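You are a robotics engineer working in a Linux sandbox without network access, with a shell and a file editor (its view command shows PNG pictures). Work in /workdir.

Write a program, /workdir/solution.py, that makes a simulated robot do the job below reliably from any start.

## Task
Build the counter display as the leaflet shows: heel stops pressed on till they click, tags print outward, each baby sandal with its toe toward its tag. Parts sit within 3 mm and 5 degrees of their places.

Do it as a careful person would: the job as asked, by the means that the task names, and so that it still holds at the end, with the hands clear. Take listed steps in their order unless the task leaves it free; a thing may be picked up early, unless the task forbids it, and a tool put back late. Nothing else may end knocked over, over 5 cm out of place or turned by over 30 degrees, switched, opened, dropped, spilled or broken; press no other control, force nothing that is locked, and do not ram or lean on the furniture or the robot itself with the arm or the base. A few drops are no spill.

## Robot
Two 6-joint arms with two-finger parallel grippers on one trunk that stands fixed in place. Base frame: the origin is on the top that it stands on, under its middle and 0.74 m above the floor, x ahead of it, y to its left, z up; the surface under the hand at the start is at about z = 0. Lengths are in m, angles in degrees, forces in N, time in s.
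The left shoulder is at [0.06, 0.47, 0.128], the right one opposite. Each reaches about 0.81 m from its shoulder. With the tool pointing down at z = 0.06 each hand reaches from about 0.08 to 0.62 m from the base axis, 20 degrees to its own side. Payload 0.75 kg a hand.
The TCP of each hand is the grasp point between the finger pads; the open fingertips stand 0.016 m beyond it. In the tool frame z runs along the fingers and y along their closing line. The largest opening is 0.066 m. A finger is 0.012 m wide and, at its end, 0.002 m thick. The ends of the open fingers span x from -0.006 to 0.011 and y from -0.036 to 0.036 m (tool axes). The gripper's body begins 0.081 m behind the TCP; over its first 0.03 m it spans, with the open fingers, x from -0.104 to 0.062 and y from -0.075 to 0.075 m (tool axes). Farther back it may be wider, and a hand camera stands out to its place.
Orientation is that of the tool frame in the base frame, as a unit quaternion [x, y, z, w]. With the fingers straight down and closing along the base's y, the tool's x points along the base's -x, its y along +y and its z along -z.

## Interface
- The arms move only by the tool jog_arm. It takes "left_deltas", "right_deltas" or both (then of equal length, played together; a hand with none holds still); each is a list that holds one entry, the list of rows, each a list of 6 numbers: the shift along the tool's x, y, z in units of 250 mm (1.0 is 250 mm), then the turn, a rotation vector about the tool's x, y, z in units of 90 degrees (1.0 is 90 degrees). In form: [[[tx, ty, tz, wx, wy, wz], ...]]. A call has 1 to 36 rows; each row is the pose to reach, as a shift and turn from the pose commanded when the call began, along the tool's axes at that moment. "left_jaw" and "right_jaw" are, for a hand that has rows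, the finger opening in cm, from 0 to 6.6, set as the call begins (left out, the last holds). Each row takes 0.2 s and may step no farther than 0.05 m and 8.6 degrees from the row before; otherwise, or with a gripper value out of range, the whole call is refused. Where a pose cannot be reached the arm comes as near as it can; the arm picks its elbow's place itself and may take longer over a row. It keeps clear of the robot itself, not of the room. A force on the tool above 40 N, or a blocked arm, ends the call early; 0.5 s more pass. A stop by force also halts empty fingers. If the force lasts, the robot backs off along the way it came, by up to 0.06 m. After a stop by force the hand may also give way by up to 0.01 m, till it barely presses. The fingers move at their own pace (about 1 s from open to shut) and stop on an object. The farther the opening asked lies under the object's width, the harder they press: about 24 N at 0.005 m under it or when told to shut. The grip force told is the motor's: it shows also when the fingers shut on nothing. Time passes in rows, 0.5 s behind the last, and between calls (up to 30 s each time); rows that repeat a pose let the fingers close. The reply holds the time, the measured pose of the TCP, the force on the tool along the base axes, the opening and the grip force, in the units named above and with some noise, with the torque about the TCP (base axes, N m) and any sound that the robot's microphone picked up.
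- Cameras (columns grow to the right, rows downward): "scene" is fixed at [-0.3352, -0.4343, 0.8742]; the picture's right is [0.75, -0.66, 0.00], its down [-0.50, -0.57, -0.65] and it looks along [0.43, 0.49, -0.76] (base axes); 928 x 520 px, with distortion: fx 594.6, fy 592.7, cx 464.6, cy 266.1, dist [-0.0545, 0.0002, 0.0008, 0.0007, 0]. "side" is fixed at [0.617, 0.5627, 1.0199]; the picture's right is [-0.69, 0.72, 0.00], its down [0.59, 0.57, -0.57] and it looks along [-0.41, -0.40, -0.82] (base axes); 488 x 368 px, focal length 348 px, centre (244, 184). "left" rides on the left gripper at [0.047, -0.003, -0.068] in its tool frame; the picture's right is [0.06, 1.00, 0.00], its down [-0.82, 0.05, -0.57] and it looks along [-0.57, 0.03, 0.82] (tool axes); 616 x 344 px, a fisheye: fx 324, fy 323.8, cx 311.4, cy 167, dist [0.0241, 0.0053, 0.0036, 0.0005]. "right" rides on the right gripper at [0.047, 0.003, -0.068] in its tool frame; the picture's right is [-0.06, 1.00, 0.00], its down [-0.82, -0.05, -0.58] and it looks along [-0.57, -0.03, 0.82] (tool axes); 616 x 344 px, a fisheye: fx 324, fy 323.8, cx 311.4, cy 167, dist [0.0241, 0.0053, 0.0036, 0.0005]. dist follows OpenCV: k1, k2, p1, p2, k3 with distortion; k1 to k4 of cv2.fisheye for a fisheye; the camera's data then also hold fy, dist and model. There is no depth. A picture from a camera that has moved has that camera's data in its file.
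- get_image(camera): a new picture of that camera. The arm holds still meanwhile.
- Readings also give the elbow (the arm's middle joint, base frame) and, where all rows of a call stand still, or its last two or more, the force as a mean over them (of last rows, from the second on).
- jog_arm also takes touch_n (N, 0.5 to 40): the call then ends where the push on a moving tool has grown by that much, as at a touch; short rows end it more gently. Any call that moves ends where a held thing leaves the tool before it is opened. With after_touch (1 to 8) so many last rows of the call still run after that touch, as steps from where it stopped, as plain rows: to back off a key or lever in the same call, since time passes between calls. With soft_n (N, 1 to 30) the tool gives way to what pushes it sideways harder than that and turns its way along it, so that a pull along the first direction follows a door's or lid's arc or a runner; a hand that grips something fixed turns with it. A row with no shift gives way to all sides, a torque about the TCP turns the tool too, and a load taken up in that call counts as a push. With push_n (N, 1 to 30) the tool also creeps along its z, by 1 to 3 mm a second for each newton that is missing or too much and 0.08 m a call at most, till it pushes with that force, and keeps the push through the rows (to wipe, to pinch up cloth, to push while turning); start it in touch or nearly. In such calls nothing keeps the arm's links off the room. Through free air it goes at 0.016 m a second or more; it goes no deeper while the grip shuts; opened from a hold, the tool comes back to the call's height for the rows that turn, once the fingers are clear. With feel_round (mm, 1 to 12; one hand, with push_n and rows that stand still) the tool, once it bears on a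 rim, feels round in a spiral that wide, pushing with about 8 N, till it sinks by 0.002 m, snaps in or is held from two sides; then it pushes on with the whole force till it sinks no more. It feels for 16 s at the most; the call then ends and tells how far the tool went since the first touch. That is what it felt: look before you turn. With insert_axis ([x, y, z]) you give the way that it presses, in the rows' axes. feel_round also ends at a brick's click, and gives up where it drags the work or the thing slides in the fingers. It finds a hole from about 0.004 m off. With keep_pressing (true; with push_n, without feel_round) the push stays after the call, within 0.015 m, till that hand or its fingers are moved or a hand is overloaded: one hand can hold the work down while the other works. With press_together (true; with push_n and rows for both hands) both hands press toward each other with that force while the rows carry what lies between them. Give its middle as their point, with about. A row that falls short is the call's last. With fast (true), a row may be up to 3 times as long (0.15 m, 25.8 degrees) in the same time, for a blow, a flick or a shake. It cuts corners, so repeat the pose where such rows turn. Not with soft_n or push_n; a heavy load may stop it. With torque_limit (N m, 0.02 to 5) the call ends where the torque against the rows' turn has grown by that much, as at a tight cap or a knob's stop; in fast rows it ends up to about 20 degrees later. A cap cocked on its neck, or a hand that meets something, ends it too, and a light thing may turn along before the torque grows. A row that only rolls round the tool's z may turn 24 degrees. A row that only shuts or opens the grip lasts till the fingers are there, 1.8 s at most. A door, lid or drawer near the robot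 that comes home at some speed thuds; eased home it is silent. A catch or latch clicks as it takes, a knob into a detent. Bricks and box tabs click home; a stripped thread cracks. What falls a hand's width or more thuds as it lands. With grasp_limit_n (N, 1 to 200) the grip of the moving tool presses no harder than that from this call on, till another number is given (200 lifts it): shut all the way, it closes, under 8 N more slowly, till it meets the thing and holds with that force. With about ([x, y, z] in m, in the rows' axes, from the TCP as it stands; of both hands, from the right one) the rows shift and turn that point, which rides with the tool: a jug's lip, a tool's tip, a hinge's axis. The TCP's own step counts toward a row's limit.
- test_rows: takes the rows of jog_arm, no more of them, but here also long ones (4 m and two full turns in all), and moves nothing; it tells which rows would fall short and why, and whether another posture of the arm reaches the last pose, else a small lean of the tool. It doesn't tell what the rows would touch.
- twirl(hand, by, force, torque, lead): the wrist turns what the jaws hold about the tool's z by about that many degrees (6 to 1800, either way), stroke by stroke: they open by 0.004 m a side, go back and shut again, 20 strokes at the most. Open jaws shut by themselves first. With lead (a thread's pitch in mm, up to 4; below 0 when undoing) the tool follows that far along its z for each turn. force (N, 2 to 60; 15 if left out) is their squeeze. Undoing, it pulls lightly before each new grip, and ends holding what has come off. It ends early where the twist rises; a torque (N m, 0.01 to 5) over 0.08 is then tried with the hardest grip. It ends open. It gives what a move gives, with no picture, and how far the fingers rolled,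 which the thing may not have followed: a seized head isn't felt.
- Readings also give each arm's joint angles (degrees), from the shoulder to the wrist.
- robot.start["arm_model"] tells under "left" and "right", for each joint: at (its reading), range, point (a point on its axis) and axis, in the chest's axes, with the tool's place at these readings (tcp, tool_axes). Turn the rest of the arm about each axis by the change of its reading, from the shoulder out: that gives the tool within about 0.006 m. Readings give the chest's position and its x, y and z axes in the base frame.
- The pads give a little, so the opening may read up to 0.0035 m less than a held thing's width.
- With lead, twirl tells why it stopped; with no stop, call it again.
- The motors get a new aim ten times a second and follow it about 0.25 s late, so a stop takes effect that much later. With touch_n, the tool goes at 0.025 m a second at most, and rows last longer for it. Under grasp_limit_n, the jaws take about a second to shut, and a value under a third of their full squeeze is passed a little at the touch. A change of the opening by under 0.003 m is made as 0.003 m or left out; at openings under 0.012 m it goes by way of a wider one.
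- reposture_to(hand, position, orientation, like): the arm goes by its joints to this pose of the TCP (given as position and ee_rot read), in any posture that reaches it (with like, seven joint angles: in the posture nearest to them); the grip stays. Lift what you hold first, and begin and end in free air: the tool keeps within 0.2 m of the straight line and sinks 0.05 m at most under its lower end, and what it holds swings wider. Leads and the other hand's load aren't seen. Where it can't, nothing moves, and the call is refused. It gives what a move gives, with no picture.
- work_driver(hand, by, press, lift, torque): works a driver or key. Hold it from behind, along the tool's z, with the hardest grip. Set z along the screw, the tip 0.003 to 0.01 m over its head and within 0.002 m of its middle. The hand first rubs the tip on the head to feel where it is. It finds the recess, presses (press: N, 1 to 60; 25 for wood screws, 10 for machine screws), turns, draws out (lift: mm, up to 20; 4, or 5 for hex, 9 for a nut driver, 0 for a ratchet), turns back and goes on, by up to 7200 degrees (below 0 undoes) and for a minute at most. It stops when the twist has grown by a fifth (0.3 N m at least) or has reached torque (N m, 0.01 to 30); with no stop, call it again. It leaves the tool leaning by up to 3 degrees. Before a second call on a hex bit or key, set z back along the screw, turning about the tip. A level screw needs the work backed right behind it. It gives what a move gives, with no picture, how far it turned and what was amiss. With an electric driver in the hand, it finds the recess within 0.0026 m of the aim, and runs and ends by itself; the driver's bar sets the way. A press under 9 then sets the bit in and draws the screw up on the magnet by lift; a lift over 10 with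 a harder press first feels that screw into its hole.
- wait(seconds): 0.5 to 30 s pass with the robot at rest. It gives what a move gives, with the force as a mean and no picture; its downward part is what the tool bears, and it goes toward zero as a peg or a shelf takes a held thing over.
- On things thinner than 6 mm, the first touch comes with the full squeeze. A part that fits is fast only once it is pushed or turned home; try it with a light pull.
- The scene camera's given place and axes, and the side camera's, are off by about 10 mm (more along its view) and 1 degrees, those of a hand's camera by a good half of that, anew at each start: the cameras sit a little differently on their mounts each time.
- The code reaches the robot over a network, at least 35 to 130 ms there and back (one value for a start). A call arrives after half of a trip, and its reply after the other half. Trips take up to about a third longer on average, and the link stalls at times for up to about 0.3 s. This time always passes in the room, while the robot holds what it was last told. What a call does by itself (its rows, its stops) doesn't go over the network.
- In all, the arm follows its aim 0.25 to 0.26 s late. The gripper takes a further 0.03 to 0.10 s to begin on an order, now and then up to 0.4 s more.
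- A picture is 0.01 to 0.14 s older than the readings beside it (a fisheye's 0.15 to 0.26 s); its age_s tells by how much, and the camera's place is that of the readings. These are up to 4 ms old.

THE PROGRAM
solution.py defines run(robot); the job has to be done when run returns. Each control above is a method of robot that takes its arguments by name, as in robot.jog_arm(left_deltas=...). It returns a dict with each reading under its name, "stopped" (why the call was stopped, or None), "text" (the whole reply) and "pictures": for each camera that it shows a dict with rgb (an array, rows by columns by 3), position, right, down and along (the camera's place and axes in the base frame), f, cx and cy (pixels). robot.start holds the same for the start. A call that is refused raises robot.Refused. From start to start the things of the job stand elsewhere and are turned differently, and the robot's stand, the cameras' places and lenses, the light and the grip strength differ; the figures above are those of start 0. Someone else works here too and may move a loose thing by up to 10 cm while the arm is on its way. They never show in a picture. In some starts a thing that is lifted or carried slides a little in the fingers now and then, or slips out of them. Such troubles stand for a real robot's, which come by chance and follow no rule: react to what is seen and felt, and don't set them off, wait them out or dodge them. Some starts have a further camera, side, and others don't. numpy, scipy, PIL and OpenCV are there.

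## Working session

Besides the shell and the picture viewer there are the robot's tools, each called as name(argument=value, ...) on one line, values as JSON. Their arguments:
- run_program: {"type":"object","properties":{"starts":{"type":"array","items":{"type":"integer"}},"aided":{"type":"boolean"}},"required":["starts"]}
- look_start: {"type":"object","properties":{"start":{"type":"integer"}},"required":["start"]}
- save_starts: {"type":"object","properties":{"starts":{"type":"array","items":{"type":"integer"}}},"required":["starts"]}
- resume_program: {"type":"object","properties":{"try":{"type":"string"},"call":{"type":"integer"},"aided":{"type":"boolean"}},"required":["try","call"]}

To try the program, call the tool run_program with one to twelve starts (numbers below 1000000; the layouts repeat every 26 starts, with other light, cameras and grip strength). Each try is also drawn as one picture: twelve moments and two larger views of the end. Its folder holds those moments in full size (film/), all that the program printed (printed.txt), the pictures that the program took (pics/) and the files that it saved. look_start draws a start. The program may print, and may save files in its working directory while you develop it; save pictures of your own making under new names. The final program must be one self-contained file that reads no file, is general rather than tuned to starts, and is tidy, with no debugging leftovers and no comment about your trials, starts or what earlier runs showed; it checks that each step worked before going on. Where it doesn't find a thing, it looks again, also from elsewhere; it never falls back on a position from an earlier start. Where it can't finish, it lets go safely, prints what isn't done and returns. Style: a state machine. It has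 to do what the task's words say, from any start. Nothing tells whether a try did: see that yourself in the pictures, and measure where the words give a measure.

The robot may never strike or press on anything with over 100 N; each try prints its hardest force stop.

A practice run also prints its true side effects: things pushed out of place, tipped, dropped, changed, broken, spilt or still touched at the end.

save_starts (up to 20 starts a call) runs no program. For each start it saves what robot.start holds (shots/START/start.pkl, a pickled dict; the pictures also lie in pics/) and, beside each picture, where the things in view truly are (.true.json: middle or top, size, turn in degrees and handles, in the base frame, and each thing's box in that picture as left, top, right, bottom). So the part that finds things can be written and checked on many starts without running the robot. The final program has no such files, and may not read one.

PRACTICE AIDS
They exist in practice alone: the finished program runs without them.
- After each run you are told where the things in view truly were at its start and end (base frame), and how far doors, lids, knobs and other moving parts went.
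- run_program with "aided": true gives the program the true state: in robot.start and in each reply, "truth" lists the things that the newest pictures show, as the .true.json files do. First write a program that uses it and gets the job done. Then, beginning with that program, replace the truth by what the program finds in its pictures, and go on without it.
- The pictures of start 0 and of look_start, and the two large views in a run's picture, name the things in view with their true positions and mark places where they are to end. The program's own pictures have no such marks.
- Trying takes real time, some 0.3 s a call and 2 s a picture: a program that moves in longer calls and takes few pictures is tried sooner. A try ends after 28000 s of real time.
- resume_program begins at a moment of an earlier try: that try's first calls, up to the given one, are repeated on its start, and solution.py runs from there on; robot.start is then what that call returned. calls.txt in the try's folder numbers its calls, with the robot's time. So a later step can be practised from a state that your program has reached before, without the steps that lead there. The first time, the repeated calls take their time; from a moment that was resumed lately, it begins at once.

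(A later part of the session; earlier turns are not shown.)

```bash
cd /workdir && ls runs | tail -5 && wc -l src/*.py && cat runs/012_start21/notes.txt | head -200
```

```text
010_start9
011_start30
011_start56
012_start12
012_start21
  150 src/a_base.py
  128 src/b_space.py
  220 src/c_view.py
  257 src/d_parts.py
  143 src/e_arm.py
   97 src/f_route.py
  155 src/g_calibration.py
   96 src/h_room.py
  147 src/i_finding.py
  182 src/j_planning.py
  276 src/z_job.py
 1851 total
72 t152 stock missing [] plate (256.2 2.3 -0.1 | 0.0 -0.0 0.3) 34
72 t152 MOVE short post (432.1 31.2 0.2 | 0.0 -0.0 -4.7) -> short post in the left column left tilt 15 15 open 40 cost 0.0 0.0
75 t176   confirm v34 41/41 [ 0.8  0.8  0.1 -0.  -0.1 -0. ]
76 t177   down 49 [ 1.3  1.4 -0. ]
77 t178   down 40 [ 1.5 -1.3  1.1]
78 t180   down 6 [ 1.6  0.  -1.5]
79 t181   down 0 [-0.3  0.2 -0.7]
80 t182   grip 0.0244 32.9 [-0.4  0.3 -1.2]
82 t184   hold v35 24/25 [-0.8  0.   1.5 -0.1  0.5  0. ]
84 t187   hold v36 23/25 [-0.9 -0.   0.8 -0.1  1.8  0. ]
84 t187   seat v36 21/23 [ 1.3  0.   0.1 -0.   0.   0.1]
85 t188   down 14 [-1.   0.8  1.1  0.2  0.   0.2] [5.5, -6.6, -0.9]
86 t189   down 7 [-0.5 -1.1  4.5 -0.8 -0.4 -0.5] [0.8, -2.1, 2.3]
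87 t191   down 2 [-0.7 -0.5  0.2 -0.2  0.1 -0.1] [0.1, -1.1, 1.7]
88 t192   in 9 [ 0.2 -0.2  9.8 -0.1 -0.1  0.3] [0.9, -2.8, 3.7] None 
89 t194   in -2 [ 0.4 -0.7  0.3 -0.3 -0.3  0.1] [0.7, -1.1, 8.1] None 
90 t195   in -5 [ 1.1 -1.6 -0.4 -0.5 -0.5 -0. ] [-0.6, -0.6, 12.5] None 
91 t196   relax [ 1.1 -1.6 -0.4 -0.6 -0.5  0.2] [-1.3, 1.2, 6.1]
94 t199   confirm v37 36/40 [ 0.5 -0.7 -0.1  0.  -0.  -0. ]
94 t199 MOVE short post (301.0 -293.4 -0.7 | -0.0 -0.0 -5.0) -> short post in the left column right tilt 15 15 open 40 cost 0.0 0.0
97 t206   confirm v38 34/34 [ 0.1  0.4  0.7 -0.  -0.  -0. ]
98 t208   down 49 [ 0.6 -0.2 -1.1]
99 t209   down 40 [-0.8  0.4 -0.5]
100 t210   down 6 [-0.4  0.5  0.5]
101 t212   down 0 [-0.5  0.3 -1.6]
102 t213   grip 0.0249 32.8 [-0.2 -0.4 -1.7]
104 t215   hold v39 26/28 [-0.7 -0.1  0.9 -0.2  0.9  0.1]
106 t220   hold v40 25/28 [-0.5 -0.   0.4  0.   1.2 -0. ]
106 t220   seat v40 36/38 [-0.6  0.5  0.3  0.   0.  -0. ]
107 t221   down 14 [ 1.7 -1.7 -6.2 -0.8  0.2 -0.1] [3.9, 11.8, -0.5]
108 t222   down 7 [ 1.5 -0.8 -2.   0.1  0.  -0.1] [4.0, 11.9, -1.2]
109 t223   down 2 [ 1.7 -2.1  0.8 -0.2 -0.2 -0.1] [0.7, 2.7, 1.2]
110 t225   in 9 [ 0.5 -0.6 13.7  0.1 -0.4  0.2] [-0.5, 0.4, 2.4] None 
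111 t227   in -2 [ 0.2  0.2  3.7  0.5 -0.3  0.2] [2.2, 2.6, 3.1] None 
112 t228   in -5 [ 0.5  0.4  0.3  0.6 -0.2  0.1] [-1.5, -5.6, 1.6] None 
113 t229   relax [ 0.6  0.3  0.4  0.5 -0.5  0.2] [-2.0, -3.5, -3.2]
116 t233   confirm v41 34/39 [ 0.8  1.1  1.5 -0.1 -0.  -0. ]
116 t233 MOVE medium post (442.8 349.9 -0.1 | 0.1 -0.1 -0.8) -> medium post in the middle column left tilt 0 0 open 40 cost 0.0 0.0
119 t240   confirm v42 54/55 [ 0.6  0.3  1.  -0.1  0.  -0. ]
120 t242   down 62 [ 2.2 -1.3  3. ]
121 t243   down 53 [ 1.8 -0.9  0.2]
122 t245   down 6 [-0.  -0.7 -1.7]
123 t246   down 0 [-0.3  0.6  0.2]
124 t247   grip 0.0244 33.0 [-0.3  1.  -0.2]
126 t249   hold v43 24/24 [ 0.3  0.1  0.1  0.2 -0.5  0. ]
128 t256   hold v44 19/25 [-0.5 -0.   0.5  0.   0.3 -0. ]
128 t256   seat v44 54/54 [ 0.7  0.4 -0.5  0.  -0.   0. ]
129 t257   down 14 [ 0.4 -1.3  1.6 -0.2 -0.  -0.3] [0.1, -1.8, 2.0]
130 t258   down 7 [ 0.6  0.5 -2.   0.1 -0.1 -0.1] [1.6, -2.0, 2.0]
131 t259   down 2 [ 0.4  0.7 -1.5  0.3  0.   0.3] [-3.8, 6.9, -1.2]
132 t261   in 9 [-0.3 -0.2  7.9  0.1 -0.1  0.2] [3.5, -5.4, 2.2] None 
133 t262   in -2 [ 0.3 -0.8  0.5 -0.2 -0.2  0. ] [-1.6, 3.1, 5.2] None 
134 t264   in -5 [ 0.3 -0.9  0.5 -0.2 -0.2 -0.1] [0.1, -0.3, 11.6] None 
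135 t265   relax [ 0.3 -0.9  0.5 -0.2 -0.2 -0. ] [-2.6, 2.7, 6.1]
138 t268   confirm v45 26/55 [ 0.2 -1.  -0.5 -0.   0.   0. ]
138 t268 MOVE medium post (525.4 332.3 -0.4 | 0.1 -0.2 -5.6) -> medium post in the middle column left tilt 0 0 open 40 cost 0.0 0.0
140 t273   confirm v46 55/55 [-0.4  0.8  1.2 -0.1  0.1 -0. ]
141 t275   down 62 [-0.9 -1.3 -2.5]
142 t276   down 53 [-0.3 -1.1  0.6]
143 t278   down 6 [ 1.1 -0.8  8.6]
144 t279   down 0 [-0.1 -1.3 -1.1]
145 t280   grip 0.0245 33.3 [-0.5 -1.4 -1.6]
147 t283   hold v47 24/24 [ 0.9 -0.1 -1.1 -0.2 -1.4 -0. ]
149 t289   hold v48 16/24 [-0.7 -0.   0.9 -0.2  0.5 -0. ]
149 t289   seat v48 41/41 [ 0.4 -0.3 -0.3 -0.   0.  -0. ]
150 t290   down 14 [ 3.1  0.2 -0.4 -0.1 -0.5  0.2] [0.3, -1.5, 2.2]
151 t291   down 7 [-0.1 -0.2  0.1 -0.2  0.3  0.2] [0.8, -0.5, 3.2]
152 t293   down 2 [ 1.1  0.4  0.5 -0.  -0.1  0.1] [0.0, -1.7, 3.4]
153 t294   in 9 [ 0.2  0.2  9.1 -0.1 -0.1  0. ] [0.9, -0.6, 2.2] None 
154 t296   in -2 [-0.6 -0.4  0.8 -0.1 -0.1  0.1] [1.1, -2.9, 12.0] None 
155 t297   in -5 [-0.5 -0.7  0.8 -0.3 -0.1  0.1] [0.8, -1.6, 14.0] None 
156 t298   relax [-0.5 -0.7  0.9 -0.3 -0.2  0.1] [-1.0, 3.2, 4.7]
159 t301   confirm v49 27/56 [-0.7 -1.2 -0.9  0.  -0.  -0. ]
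159 t301 MOVE tall post (446.5 237.9 -0.4 | 0.0 0.1 -25.0) -> tall post in the right column left tilt 30 30 open 40 cost 0.0 0.0
161 t305   confirm v50 18/20 [ 1.   0.4  1.  -0.   0.   0. ]
162 t307   down 64 [ 0.3 -0.3  1.3]
163 t308   down 55 [-0.   0.3  2. ]
164 t310   down 6 [ 0.8 -0.  -0. ]
165 t311   down 0 [0.3 0.1 0.5]
166 t312   grip 0.0244 33.0 [0.3 0.2 0.4]
168 t314   hold v51 32/42 [-0.  -0.  -0.4  0.1 -0.4 -0.1]
170 t318   hold v52 38/42 [-0.  -0.   0.1 -0.1 -0.5  0. ]
170 t318   seat v52 2/2 [ 0.5  0.   0.2 -0.  -0.   0.1]
171 t320   down 14 [ 2.  -0.5  0.9 -0.3 -0.1 -0.2] [-2.5, 3.9, 0.4]
172 t321   down 7 [ 2.8  0.7 -0.2  0.1 -0.1  0.2] [0.4, -1.9, 2.6]
173 t322   down 2 [ 0.1  0.3  0.4  0.2 -0.1 -0. ] [0.9, -0.9, 2.0]
174 t323   in 9 [ 0.6 -0.1  9.9 -0.1 -0.1  0.4] [0.4, -1.2, 2.3] None 
175 t325   in -2 [ 0.7 -1.3  0.6 -0.2 -0.2  0.3] [0.6, -1.7, 8.7] None 
176 t326   in -5 [ 1.7 -2.1  0.8 -0.5 -0.3  0.3] [1.2, -2.0, 10.4] None 
177 t328   relax [ 1.8 -2.2  0.9 -0.5 -0.3  0.3] [-0.9, 2.9, 4.3]
180 t331   confirm v53 24/24 [ 0.8 -1.2  0.2  0.  -0.   0. ]
180 t331 MOVE tall post (336.5 303.6 -0.6 | 0.1 -0.1 -17.4) -> tall post in the right column left tilt 15 15 open 40 cost 0.0 0.0
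182 t335   confirm v54 41/42 [ 0.1  0.4  0.8 -0.   0.   0. ]
183 t336   down 63 [ 0.4 -0.3  1.1]
184 t337   down 54 [ 0.3 -0.3 -0.5]
185 t339   down 6 [-0.7 -1.5 -1.1]
186 t340   down 0 [-0.   0.5 -1.6]
187 t342   grip 0.0244 32.7 [ 0.2  1.1 -2.1]
189 t344   hold v55 45/50 [-1.1  0.2  0.   0.3  0.3 -0.1]
192 t352   hold v56 39/50 [-0.7  0.2  0.4  0.1  0.5 -0. ]
192 t352   seat v56 28/28 [ 0.2 -0.1  0.2  0.   0.  -0. ]
193 t354   down 14 [ 0.4  0.6 -6.9  0.4  0.1  0.1] [3.2, -10.4, 1.1]
194 t355   down 7 [0.2 0.8 0.2 0.4 0.1 0.1] [2.3, -10.0, 1.7]
195 t356   down 2 [-0.1  0.2 -3.9  0.   0.1  0.3] [4.2, -14.1, 0.7]
196 t357   in 9 [ 0.2  0.4  8.3  0.1 -0.1  0. ] [3.4, -13.8, 0.2] None 
197 t359   in -2 [ 0.  -0.4  1.9 -0.3 -0.1  0.3] [1.1, -4.9, 1.7] None 
198 t360   in -5 [ 1.2 -1.9 -0.3 -0.8 -0.3  0.2] [2.6, -10.2, 7.3] None 
199 t361   relax [ 1.2 -1.7 -0.3 -0.7 -0.3  0.2] [2.3, -6.0, 1.8]
202 t365   confirm v57 32/40 [ 0.4 -0.2 -0.5  0.  -0.1 -0. ]
202 t365 MOVE shelf (313.5 486.0 0.6 | 0.0 -0.0 -35.2) -> shelf in the left column left tilt 0 0 open 66 cost 0.1 0.1
204 t370   confirm v58 51/52 [ 1.2  0.1  0.5  0.1  0.  -0.1]
205 t372   down 28 [0.7 0.7 0.5]
206 t373   down 19 [-0.7 -0.6  0.2]
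207 t374   down 6 [-1.2 -1.5 -1.9]
208 t375   down 0 [-0.5  0.1 -1.2]
209 t377   grip 0.057 32.9 [-0.3  0.8 -1.3]
211 t378   hold v59 44/48 [-0.2  0.   0.1 -0.  -0.  -0. ]
213 t384   hold v60 44/48 [-0.3 -0.   0.   0.   0.1 -0. ]
213 t384   seat v60 11/11 [ 0.7  0.6 -0.1  0.  -0.  -0. ]
214 t385   down 14 [ 2.2 -1.3  2.9 -0.2 -0.6 -0.1] [0.5, -1.0, 2.5]
215 t386   down 7 [ 0.6  0.7 -0.5  0.3 -0.2 -0.1] [-0.2, -1.4, 2.6]
216 t388   down 2 [-1.5 -0.8  0.1 -0.2  0.2 -0.1] [0.5, -0.4, 2.2]
217 t389   in 3 [-0.6 -1.5  8.9 -0.4 -0.1 -0.1] [0.1, 0.1, 16.0] None 
218 t391   in -2 [-0.3 -2.1  8.9 -0.7 -0.3 -0.1] [-2.5, 2.5, 20.8] None 
219 t392   in -5 [-0.3 -2.4  8.9 -1.1 -0.4  0.1] [-3.9, 4.6, 22.4] None 
220 t394   relax [-0.3 -2.1  9.  -1.  -0.5  0. ] [1.4, -1.4, 6.5]
223 t396   confirm v61 51/54 [ 1.8  0.2  0.7  0.   0.1 -0.1]
223 t396 MOVE shelf (270.8 197.6 -0.2 | -0.1 -0.2 -4.1) -> shelf in the middle column left tilt 0 0 open 66 cost 0.1 0.1
225 t400   confirm v62 50/52 [ 0.6  0.   0.3  0.   0.1 -0. ]
226 t401   down 28 [-0.1  0.2  0.4]
227 t402   down 19 [1.  0.5 0.2]
228 t404   down 6 [ 0.9  0.1 -0. ]
229 t405   down 0 [-0.4  0.  -0.8]
230 t406   grip 0.057 33.2 [-0.9 -0.2 -1. ]
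232 t408   hold v63 44/48 [-0.8 -0.   0.3 -0.2  0.  -0.1]
234 t413   hold v64 36/48 [ 0.2 -0.1  0.2 -0.2 -0.3 -0.1]
234 t413   seat v64 11/11 [-0.   0.5 -0.2  0.  -0.  -0.1]
235 t414   down 14 [ 0.9  0.5  1.3 -0.  -0.4  0.1] [1.1, -1.4, 2.0]
236 t415   down 7 [-0.4 -1.2 -0.2  0.1  0.2 -0.4] [-0.4, -1.1, 1.9]
237 t416   down 2 [-0.8 -0.1 -5.2  0.2  0.2 -0.2] [3.8, -8.5, 1.6]
238 t418   in 3 [-0.5 -0.1  4.1  0.2  0.2 -0.2] [3.7, -6.2, 1.8] None 
239 t419   in -2 [-0.1 -0.4  0.9  0.   0.1 -0. ] [4.1, -5.8, 1.3] None 
240 t420   in -5 [ 0.8 -0.4  0.5 -0.2 -0.1  0. ] [3.7, -6.8, 8.2] None 
241 t422   relax [ 0.7 -0.   0.6 -0.1 -0.1  0. ] [-1.7, 3.6, -2.2]
244 t424   confirm v65 49/54 [ 1.3  0.2  0.4  0.   0.1 -0.1]
244 t424 MOVE shelf (204.8 307.6 -0.8 | 0.0 -0.1 0.9) -> relay (64.0 -176.0 0.0 | 0.0 0.0 75.0) left tilt 20 20 open 66 cost 0.2 0.9
246 t430   confirm v66 57/60 [1.7 0.2 0.7 0.  0.2 0.3]
247 t431   down 28 [ 0.5  1.1 -0.3]
248 t432   down 19 [1.1 0.7 0.5]
249 t433   down 6 [0.8 0.3 0.4]
250 t434   down 0 [-0.8 -0.6 -0.4]
251 t436   grip 0.057 32.8 [-1.6 -0.6 -1.3]
253 t438   hold v67 38/42 [-0.1 -0.  -0.4 -0.1  0.4  0. ]
256 t448   hold v68 37/40 [-0.1  0.1  0.4 -0.2 -0.5  0.1]
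257 t449   down 14 [ 0.7 -0.1  1.7  0.2  0.1 -0.1] [-0.2, -2.1, 1.9]
258 t450   down 7 [-1.   0.3 -1.7  0.   0.  -0.1] [0.8, -3.6, 1.6]
259 t452   down 2 [-0.3  0.1 -1.1 -0.1 -0.1  0.1] [0.1, -3.0, 2.2]
260 t453   in -2 [-1.3 -0.3 -0.4 -0.3  0.2  0.1] [0.5, -1.9, 2.9] None 
261 t454   relax [-1.1  0.  -1.3 -0.2  0.2  0.1] [-0.6, 7.0, 1.2]
264 t457   confirm v69 56/56 [-1.1 -0.  -1.6  0.  -0.   0. ]
264 t457 MOVE shelf (62.9 -176.0 -1.6 | -0.0 -0.0 75.0) -> shelf in the right column right tilt 0 0 open 66 cost 0.0 0.1
268 t468   confirm v70 48/52 [-0.1 -0.5  1.5  0.   0.   0.1]
269 t469   down 28 [-0.6  0.6 -0.8]
270 t470   down 19 [-0.3 -0.  -0.4]
271 t472   down 6 [-0.3 -0.8 -0.3]
272 t473   down 0 [ 0.9 -0.5 -0.5]
273 t474   grip 0.057 32.6 [ 1.5 -0.8 -0.7]
275 t476   hold v71 44/48 [ 0.4  0.1 -0.3  0.1 -0.1 -0.2]
277 t482   hold v72 34/48 [-0.4  0.  -0.1  0.   0.2 -0. ]
277 t482   seat v72 0/0 [0. 0. 0. 0. 0. 0.]
278 t484   down 14 [ 0.9  2.1  0.4  0.3 -0.3  0.1] [0.5, -0.3, 2.4]
279 t485   down 7 [-0.8  0.8 -0.3  0.   0.  -0.3] [1.0, 1.3, 1.8]
280 t486   down 2 [-0.6  1.2 -0.5  0.1  0.  -0.3] [0.2, 1.1, 2.6]
281 t487   in 3 [ 0.1  0.5  1.5 -0.   0.3  0.2] [0.6, 1.4, 3.9] None 
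282 t488   in -2 [0.5 0.8 1.6 0.2 0.  0.2] [2.7, 4.0, 9.0] None 
283 t490   in -5 [ 0.6  0.7  1.4  0.4 -0.3  0.2] [1.0, 1.8, 15.4] None 
284 t491   relax [ 0.4  0.3  1.4  0.3 -0.3  0.1] [-4.3, -5.6, 5.6]
287 t494   confirm v73 50/54 [0.1 0.1 1.1 0.  0.1 0.1]
287 t494 MOVE heel stop (355.6 -338.4 -1.5 | 0.0 -0.0 13.1) -> heel stop in the left column right tilt 20 20 open 34 cost 0.1 0.6
289 t499   confirm v74 28/30 [ 1.5  1.6 -0.6  0.  -0.  -0. ]
290 t500   down 31 [-0.3 -0.1  0.1]
291 t501   down 22 [ 0.4 -0.1 -0.2]
292 t503   down 6 [-1.4  0.4  0. ]
293 t504   down 0 [ 0.6 -0.1 -0.1]
294 t506   grip 0.0186 33.1 [ 1.8 -2.7 -0.1]
296 t507   hold v75 15/17 [ 0.4 -0.1 -1.4  0.  -0.9 -0. ]
298 t514   hold v76 17/17 [ 0.1 -0.  -0.  -0.  -0.4  0. ]
298 t514   seat v76 30/34 [-1.   0.8 -0.3 -0.   0.   0.1]
299 t515   down 14 [ 1.1  0.1  0.7  0.1 -0.2  0. ] [1.0, 3.0, 2.6]
300 t517   down 7 [ 1.3 -0.2 -2.  -0.1  0.  -0.2] [4.9, 9.5, 1.7]
301 t518   down 2 [ 0.2  0.4  1.8  0.   0.2 -0. ] [2.7, 5.5, 1.3]
302 t519   in 4 [0.6 0.2 1.2 0.1 0.  0. ] [7.7, 11.6, 2.9] None 
303 t520   in -2 [ 0.9  0.5  0.8  0.6 -0.3  0. ] [6.9, 11.4, 6.1] None 
304 t522   in -5 [ 2.2  0.7 -0.3  0.8 -0.4 -0.1] [1.4, 1.3, 5.4] None 
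305 t523   in -10 [ 3.8  2.  -1.1  1.4 -0.7 -0.3] [2.9, 5.7, 11.1] None 
306 t525   in -15 [ 4.8  3.  -1.6  2.  -1.1 -0.4] [-1.9, -4.3, 10.5] None 
307 t526   relax [ 5.2  3.5 -1.6  2.2 -1.1 -0.5] [2.4, 2.8, 7.3]
310 t530   confirm v77 23/30 [ 2.2 -1.2  0.5  0.   0.1 -0. ]
310 t530 MOVE heel stop (442.2 -126.2 -0.5 | 0.0 -0.0 8.9) -> heel stop in the middle column right tilt 20 20 open 34 cost 1.1 0.0
312 t535   confirm v78 28/30 [-0.6  1.5 -1.1  0.  -0.  -0. ]
```

```bash
cd /workdir && cat src/z_job.py
```

```text
# ---------------------------------------------------------------- the job

SEEN_BEFORE = spread([4 * MM, 4 * MM, 1.2 * MM], np.array([0.25, 0.25, 4]) * DEG)
IN_DISPLAY = spread([1.5 * MM, 1.5 * MM, 1.2 * MM], np.array([0.15, 0.15, 0.4]) * DEG)


def in_frame(kind, T):
    """The outline of a part that has this pose in some frame, as an outline of that frame."""
    def outline(eye):
        return [e._replace(points=apply(T, e.points), along=e.along @ T[:3, :3].T, outward=e.outward @ T[:3, :3].T)
                for e in kind.outline(apply(inverse(T), eye))]
    return outline


class Job:
    """The state machine: each state is a method that returns the next one."""

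    def __init__(self, robot):
        self.arms = [Arm(robot, name) for name in ("left", "right")]
        self.calibration, self.room, self.steps = Calibration(self.arms), Room(), leaflet_steps()
        self.seats = sum(self.steps, [])
        self.things, self.missing, self.views = [], [seat.kind for seat in self.seats], []
        self.move = self.hold = self.goal = None
        self.parked = set()

    @property
    def plate(self):
        return self.calibration.plate

    def other(self, arm):
        return self.arms[arm is self.arms[0]]

    def parking(self, arm):
        return arm.joints(perch(arm, 12 * DEG, 0.28, 0.28))

    def furniture(self):
        return TRUNK + self.room.solids()

    def space(self, arm, without=None):
        """Everything that an arm could run into."""
        other = self.other(arm)
        return space_of([thing for thing in self.things if thing is not without],
                        self.furniture() + link_solids(other.frames(other.q)) + [TABLE]
                        + ([] if self.plate is None else placed(self.plate, PLATE_SOLIDS)))

    def occluders(self, view, *without):
        return space_of([thing for thing in self.things if thing not in without], view.robot_shape + self.room.leaflet_solids())

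    def look(self, arm):
        view, other = arm.look(), self.other(arm)
        view.robot_shape = TRUNK + link_solids(other.frames(other.q)) + link_solids(arm.frames(arm.q))[:2]
        note_view(view)  # dev
        return view

    def high_router(self, arm):
        """Routes that stay above any part, seen or not."""
        return Router(arm, self.space(arm) + [PARTS_ZONE], arm.opening)

    def go_high(self, arm, q):
        """Takes an empty hand to these joint angles over the top of everything; tells whether there was a way."""
        router, path = self.high_router(arm), []
        if router.gap(arm.q) < 0.01:
            ways = Router(arm, self.space(arm), arm.opening).ways_out(arm.q)
            path = min(ways, key=lambda way: (-min(router.gap(way[-1]), 0.025), len(way)))[1:]
        rest = router.route(path[-1] if path else arm.q, q)
        if rest is not None:
            self.parked.discard(arm)
            arm.follow(path + rest, FULL_OPENING if not path else None)
        return rest is not None

    def park(self, arm):
        if arm not in self.parked and not self.go_high(arm, self.parking(arm)):
            raise Trouble(f"the {arm.name} arm finds no way to its parking place")
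        self.parked.add(arm)

    # ------------------------------------------------------------ states: getting to know the table

    def calibrate(self):
        for arm in self.arms:
            self.park(self.other(arm))
            for bearing, radius, z, tilt in ((62, 0.36, 0.3, 0), (64, 0.48, 0.28, -10), (45, 0.36, 0.3, 0), (75, 0.4, 0.3, 0)):
                q = arm.joints(perch(arm, bearing * DEG, radius, z, tilt * DEG))
                if q is not None and self.go_high(arm, q) and self.sight_plate(arm):
                    break
            else:
                raise Trouble("the plate is not in sight")
            for q in in_order(arm.aim, self.calibration.best_viewpoints(self.views[-1], self.high_router(arm), 6)):
                if self.go_high(arm, q):
                    self.sight_plate(arm)
            for view in self.views:
                view.refresh()
                if view.arm is arm:
                    self.room.add(view)
            self.room.find_leaflet(self.plate)
            self.scan(arm, 10)
        return self.take_stock

    def sight_plate(self, arm):
        view = self.look(arm)
        self.views.append(view)
        if sum(s.arm is arm and not s.of_plate for s in self.calibration.sightings) < 3:
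            self.calibration.see_fingers(view)
        return self.calibration.see_plate(view, Space(view.robot_shape))

    def scan(self, arm, most):
        """Looks over the stretches of table that the views so far show too poorly."""
        last = next(view for view in reversed(self.views) if view.arm is arm)
        options = lookouts(last)
        for _ in range(most):
            spots, worth = self.room.wanted(self.plate)
            worth = worth * np.where(spots[:, 1] * arm.chain.side < 0.1, 1.0, 0.2)
            router, hiding = self.high_router(arm), Space(TRUNK + self.room.leaflet_solids())
            gains = [(worth @ shown(last, q, spots, hiding)) / (1 + 0.15 * abs(q - arm.q).max()) for q in options]
            k = next((k for k in np.argsort(gains)[::-1] if gains[k] > 12 and router.gap(options[k]) > 0.025), None)
            if k is None:
                break
            if self.go_high(arm, options.pop(k)):
                self.views.append(self.look(arm))
                self.calibration.see_plate(self.views[-1], Space(self.views[-1].robot_shape))
                self.room.add(self.views[-1])
                self.room.find_leaflet(self.plate)

    def take_stock(self):
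        for view in self.views:
            view.refresh()
        fixed = TRUNK + self.room.leaflet_solids() + placed(self.plate, PLATE_SOLIDS[:1])
        for thing in find_parts(self.views, self.missing, self.things, fixed):
            self.things.append(thing)
            self.missing.remove(thing.kind)
        note("stock", "missing", [k.name for k in self.missing], "plate", show(self.plate), len(self.views))  # dev
        return self.choose

    # ------------------------------------------------------------ states: moving one part

    def planner(self, thing):
        fixed = {arm: self.furniture() + link_solids(self.other(arm).frames(self.parking(self.other(arm)))) for arm in self.arms}
        return Planner(self.arms, thing, [other for other in self.things if other is not thing], fixed, self.plate)

    def choose(self):
        checkpoint(self)  # dev
        step = next((step for step in self.steps if any(seat.thing is None for seat in step)), None)
        if step is None:
            return self.finish
        self.move = None
        for seat in (seat for seat in step if seat.thing is None):
            planners = [self.planner(thing) for thing in self.things if thing.kind is seat.kind and thing.seat is None]
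            for plan in (Planner.direct, Planner.relay):
                for planner in planners if plan is Planner.direct or self.move is None or self.move.cost > RELAY_COST + 2 else ():
                    self.move = plan(planner, seat, np.inf if self.move is None else self.move.cost) or self.move
            if self.move is not None:
                note_move(self.move, seat)  # dev
                return self.approach
        raise Trouble("no part of this step can be gripped")

    def confirm(self, thing, view):
        """Corrects a part's pose by a close view; tells whether the part is there."""
        occluders = self.occluders(view, thing) + placed(self.plate, PLATE_SOLIDS[:1])
        fits = [fit_outline([view], thing.kind.outline, thing.T, SEEN_BEFORE, reaches, occluders) for reaches in ((16, 8, 4, 2, 2), (6, 3, 2, 2))]
        fit = max(fits, key=lambda fit: fit.matched)
        note_fit("confirm", view, thing.kind.outline, fit, thing.T)  # dev
        there = merit(thing.kind, fit) > 0 and paint_share(thing.kind, fit.T, [view], occluders)[0] > thing.kind.least_paint / 2
        if there:
            thing.T = fit.T
        return there

    def approach(self):
        thing, pick = self.move.thing, self.move.pick
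        arm, was = pick.arm, thing.T
        self.park(self.other(arm))
        self.parked.discard(arm)
        path = Router(arm, self.space(arm), max(arm.opening, pick.opening)).route(arm.q, arm.joints(shifted(pick.part @ pick.grip.T, Z * pick.rise)))
        if path is None:
            raise Trouble(f"there is no way to the {thing.kind.name}")
        arm.follow(path, pick.opening)
        view = self.look(arm)
        if not self.confirm(thing, view):
            raise Trouble(f"the {thing.kind.name} is gone")
        if thing.weigh_mark(view, self.occluders(view, thing)):
            return self.choose
        self.move = self.move._replace(pick=pick._replace(part=thing.T @ inverse(was) @ pick.part))
        return self.grasp

    def grasp(self):
        thing, pick = self.move.thing, self.move.pick
        arm, T = pick.arm, pick.part @ pick.grip.T
        for height in (pick.rise - HOVER + 0.012, pick.rise - HOVER + 0.003, 0.006, 0.0):
            if not arm.glide(shifted(T, Z * height)):
                raise Trouble(f"the hand met something on its way down to the {thing.kind.name}")
            note("  down %.0f" % (height / MM), difference(arm.tool(), shifted(T, Z * height))[:3] / MM)  # dev
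        arm.set_jaw(0)
        note("  grip", arm.opening, arm.reply[arm.name + "_finger_force"], difference(arm.tool(), T)[:3] / MM)  # dev
        if abs(arm.opening - pick.grip.width) > 0.007:
            raise Trouble(f"the fingers missed the {thing.kind.name}")
        ideal = inverse(pick.grip.T)
        self.hold = nudged(ideal, difference(inverse(arm.tool()) @ pick.part, ideal) * [1, 0, 1, 0, 1, 0])
        if not arm.glide(shifted(T, Z * pick.rise)):
            raise Trouble(f"the {thing.kind.name} did not come up")
        return self.carry

    def see_hold(self, view):
        """Measures how the part lies in the fingers."""
        thing = self.move.thing
        prior = spread([3 * MM, 0.7 * MM, 3 * MM], np.array([0.7, 4, 0.7]) * DEG, view.tool[:3, :3])
        outline = in_frame(thing.kind, self.hold)
        fits = [fit_outline([view], outline, view.tool, prior, reaches) for reaches in ((24, 12, 6, 3, 2, 2), (8, 4, 2, 2))]
        fit = max(fits, key=lambda fit: fit.matched)
        note_fit("hold", view, outline, fit, view.tool, True)  # dev
        self.hold = inverse(view.tool) @ fit.T @ self.hold
        thing.T = view.tool @ self.hold

    def see_seat(self, view):
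        """Where the seat is, as this view shows it."""
        seat = self.move.seat
        base = None if seat.base is None else seat.base.thing
        outline, T = (plate_outline, self.plate) if base is None else (base.kind.outline, base.T)
        fit = fit_outline([view], outline, T, IN_DISPLAY, (8, 4, 2, 2), self.occluders(view, base))
        note_fit("seat", view, outline, fit, T)  # dev
        return (fit.T if fit.matched > 15 and support(fit) > 0.5 else T) @ seat.place

    def carry(self):
        thing, place = self.move.thing, self.move.place
        arm = place.arm
        self.see_hold(self.look(arm))
        router = Router(arm, self.space(arm, thing), arm.opening, apply(self.hold, part_skin(thing.kind)))
        q = arm.joints(shifted(place.part @ inverse(self.hold), Z * place.rise))
        path = None if q is None else router.route(arm.q, q)
        if path is None:
            raise Trouble(f"there is no way to carry the {thing.kind.name}")
        arm.follow(path, stride=0.03)
        view = self.look(arm)
        self.see_hold(view)
        self.goal = place.part
        if self.move.seat is not None:
            self.goal = self.see_seat(view) @ inverse(self.move.seat.pose(self.plate)) @ place.part
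        return self.set_down

    def set_down(self):
        thing, arm, seat = self.move.thing, self.move.place.arm, self.move.seat
        engage = thing.kind.engage if seat is not None else 0.0
        T = self.goal @ inverse(self.hold)

        def off(height=0.0):
            return difference(arm.tool() @ self.hold, shifted(self.goal, Z * height)) / np.repeat([MM, DEG], 3)
        for height in (0.014, 0.007, 0.002):
            arm.glide(shifted(T, Z * (engage + height)))
            note("  down %.0f" % (height / MM), off(engage + height), arm.reply[arm.name + "_force"])  # dev
        sag = arm.sag()
        for height in ([engage - 0.005, -0.002, -0.005] if engage else [-0.002]) + [-0.010, -0.015] * (thing.kind is STOP and seat is not None):
            arm.glide(shifted(T, Z * height), sag, 0.004)
            note("  in %.0f" % (height / MM), off(), arm.reply[arm.name + "_force"], arm.reply["stopped"], heard(arm.reply))  # dev
        arm.glide(shifted(arm.tool(), Z * 0.0), sag)
        note("  relax", off(), arm.reply[arm.name + "_force"])  # dev
        thing.T = self.goal
        arm.set_jaw(self.move.place.opening)
        self.hold = None
        arm.glide(shifted(T, Z * self.planner(thing).rise(self.move.place.grip, self.goal, True)), sag)
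        view = self.look(arm)
        self.confirm(thing, view)
        if seat is not None:
            thing.seat, seat.thing = seat, thing
        return self.choose

    # ------------------------------------------------------------ states: the end

    def finish(self):
        for arm in self.arms:
            self.park(arm)
        return None


def run(robot):
    job = Job(robot)
    state = job.calibrate
    job, state = restored(job, state)  # dev
    while state is not None:
        state = state()
```

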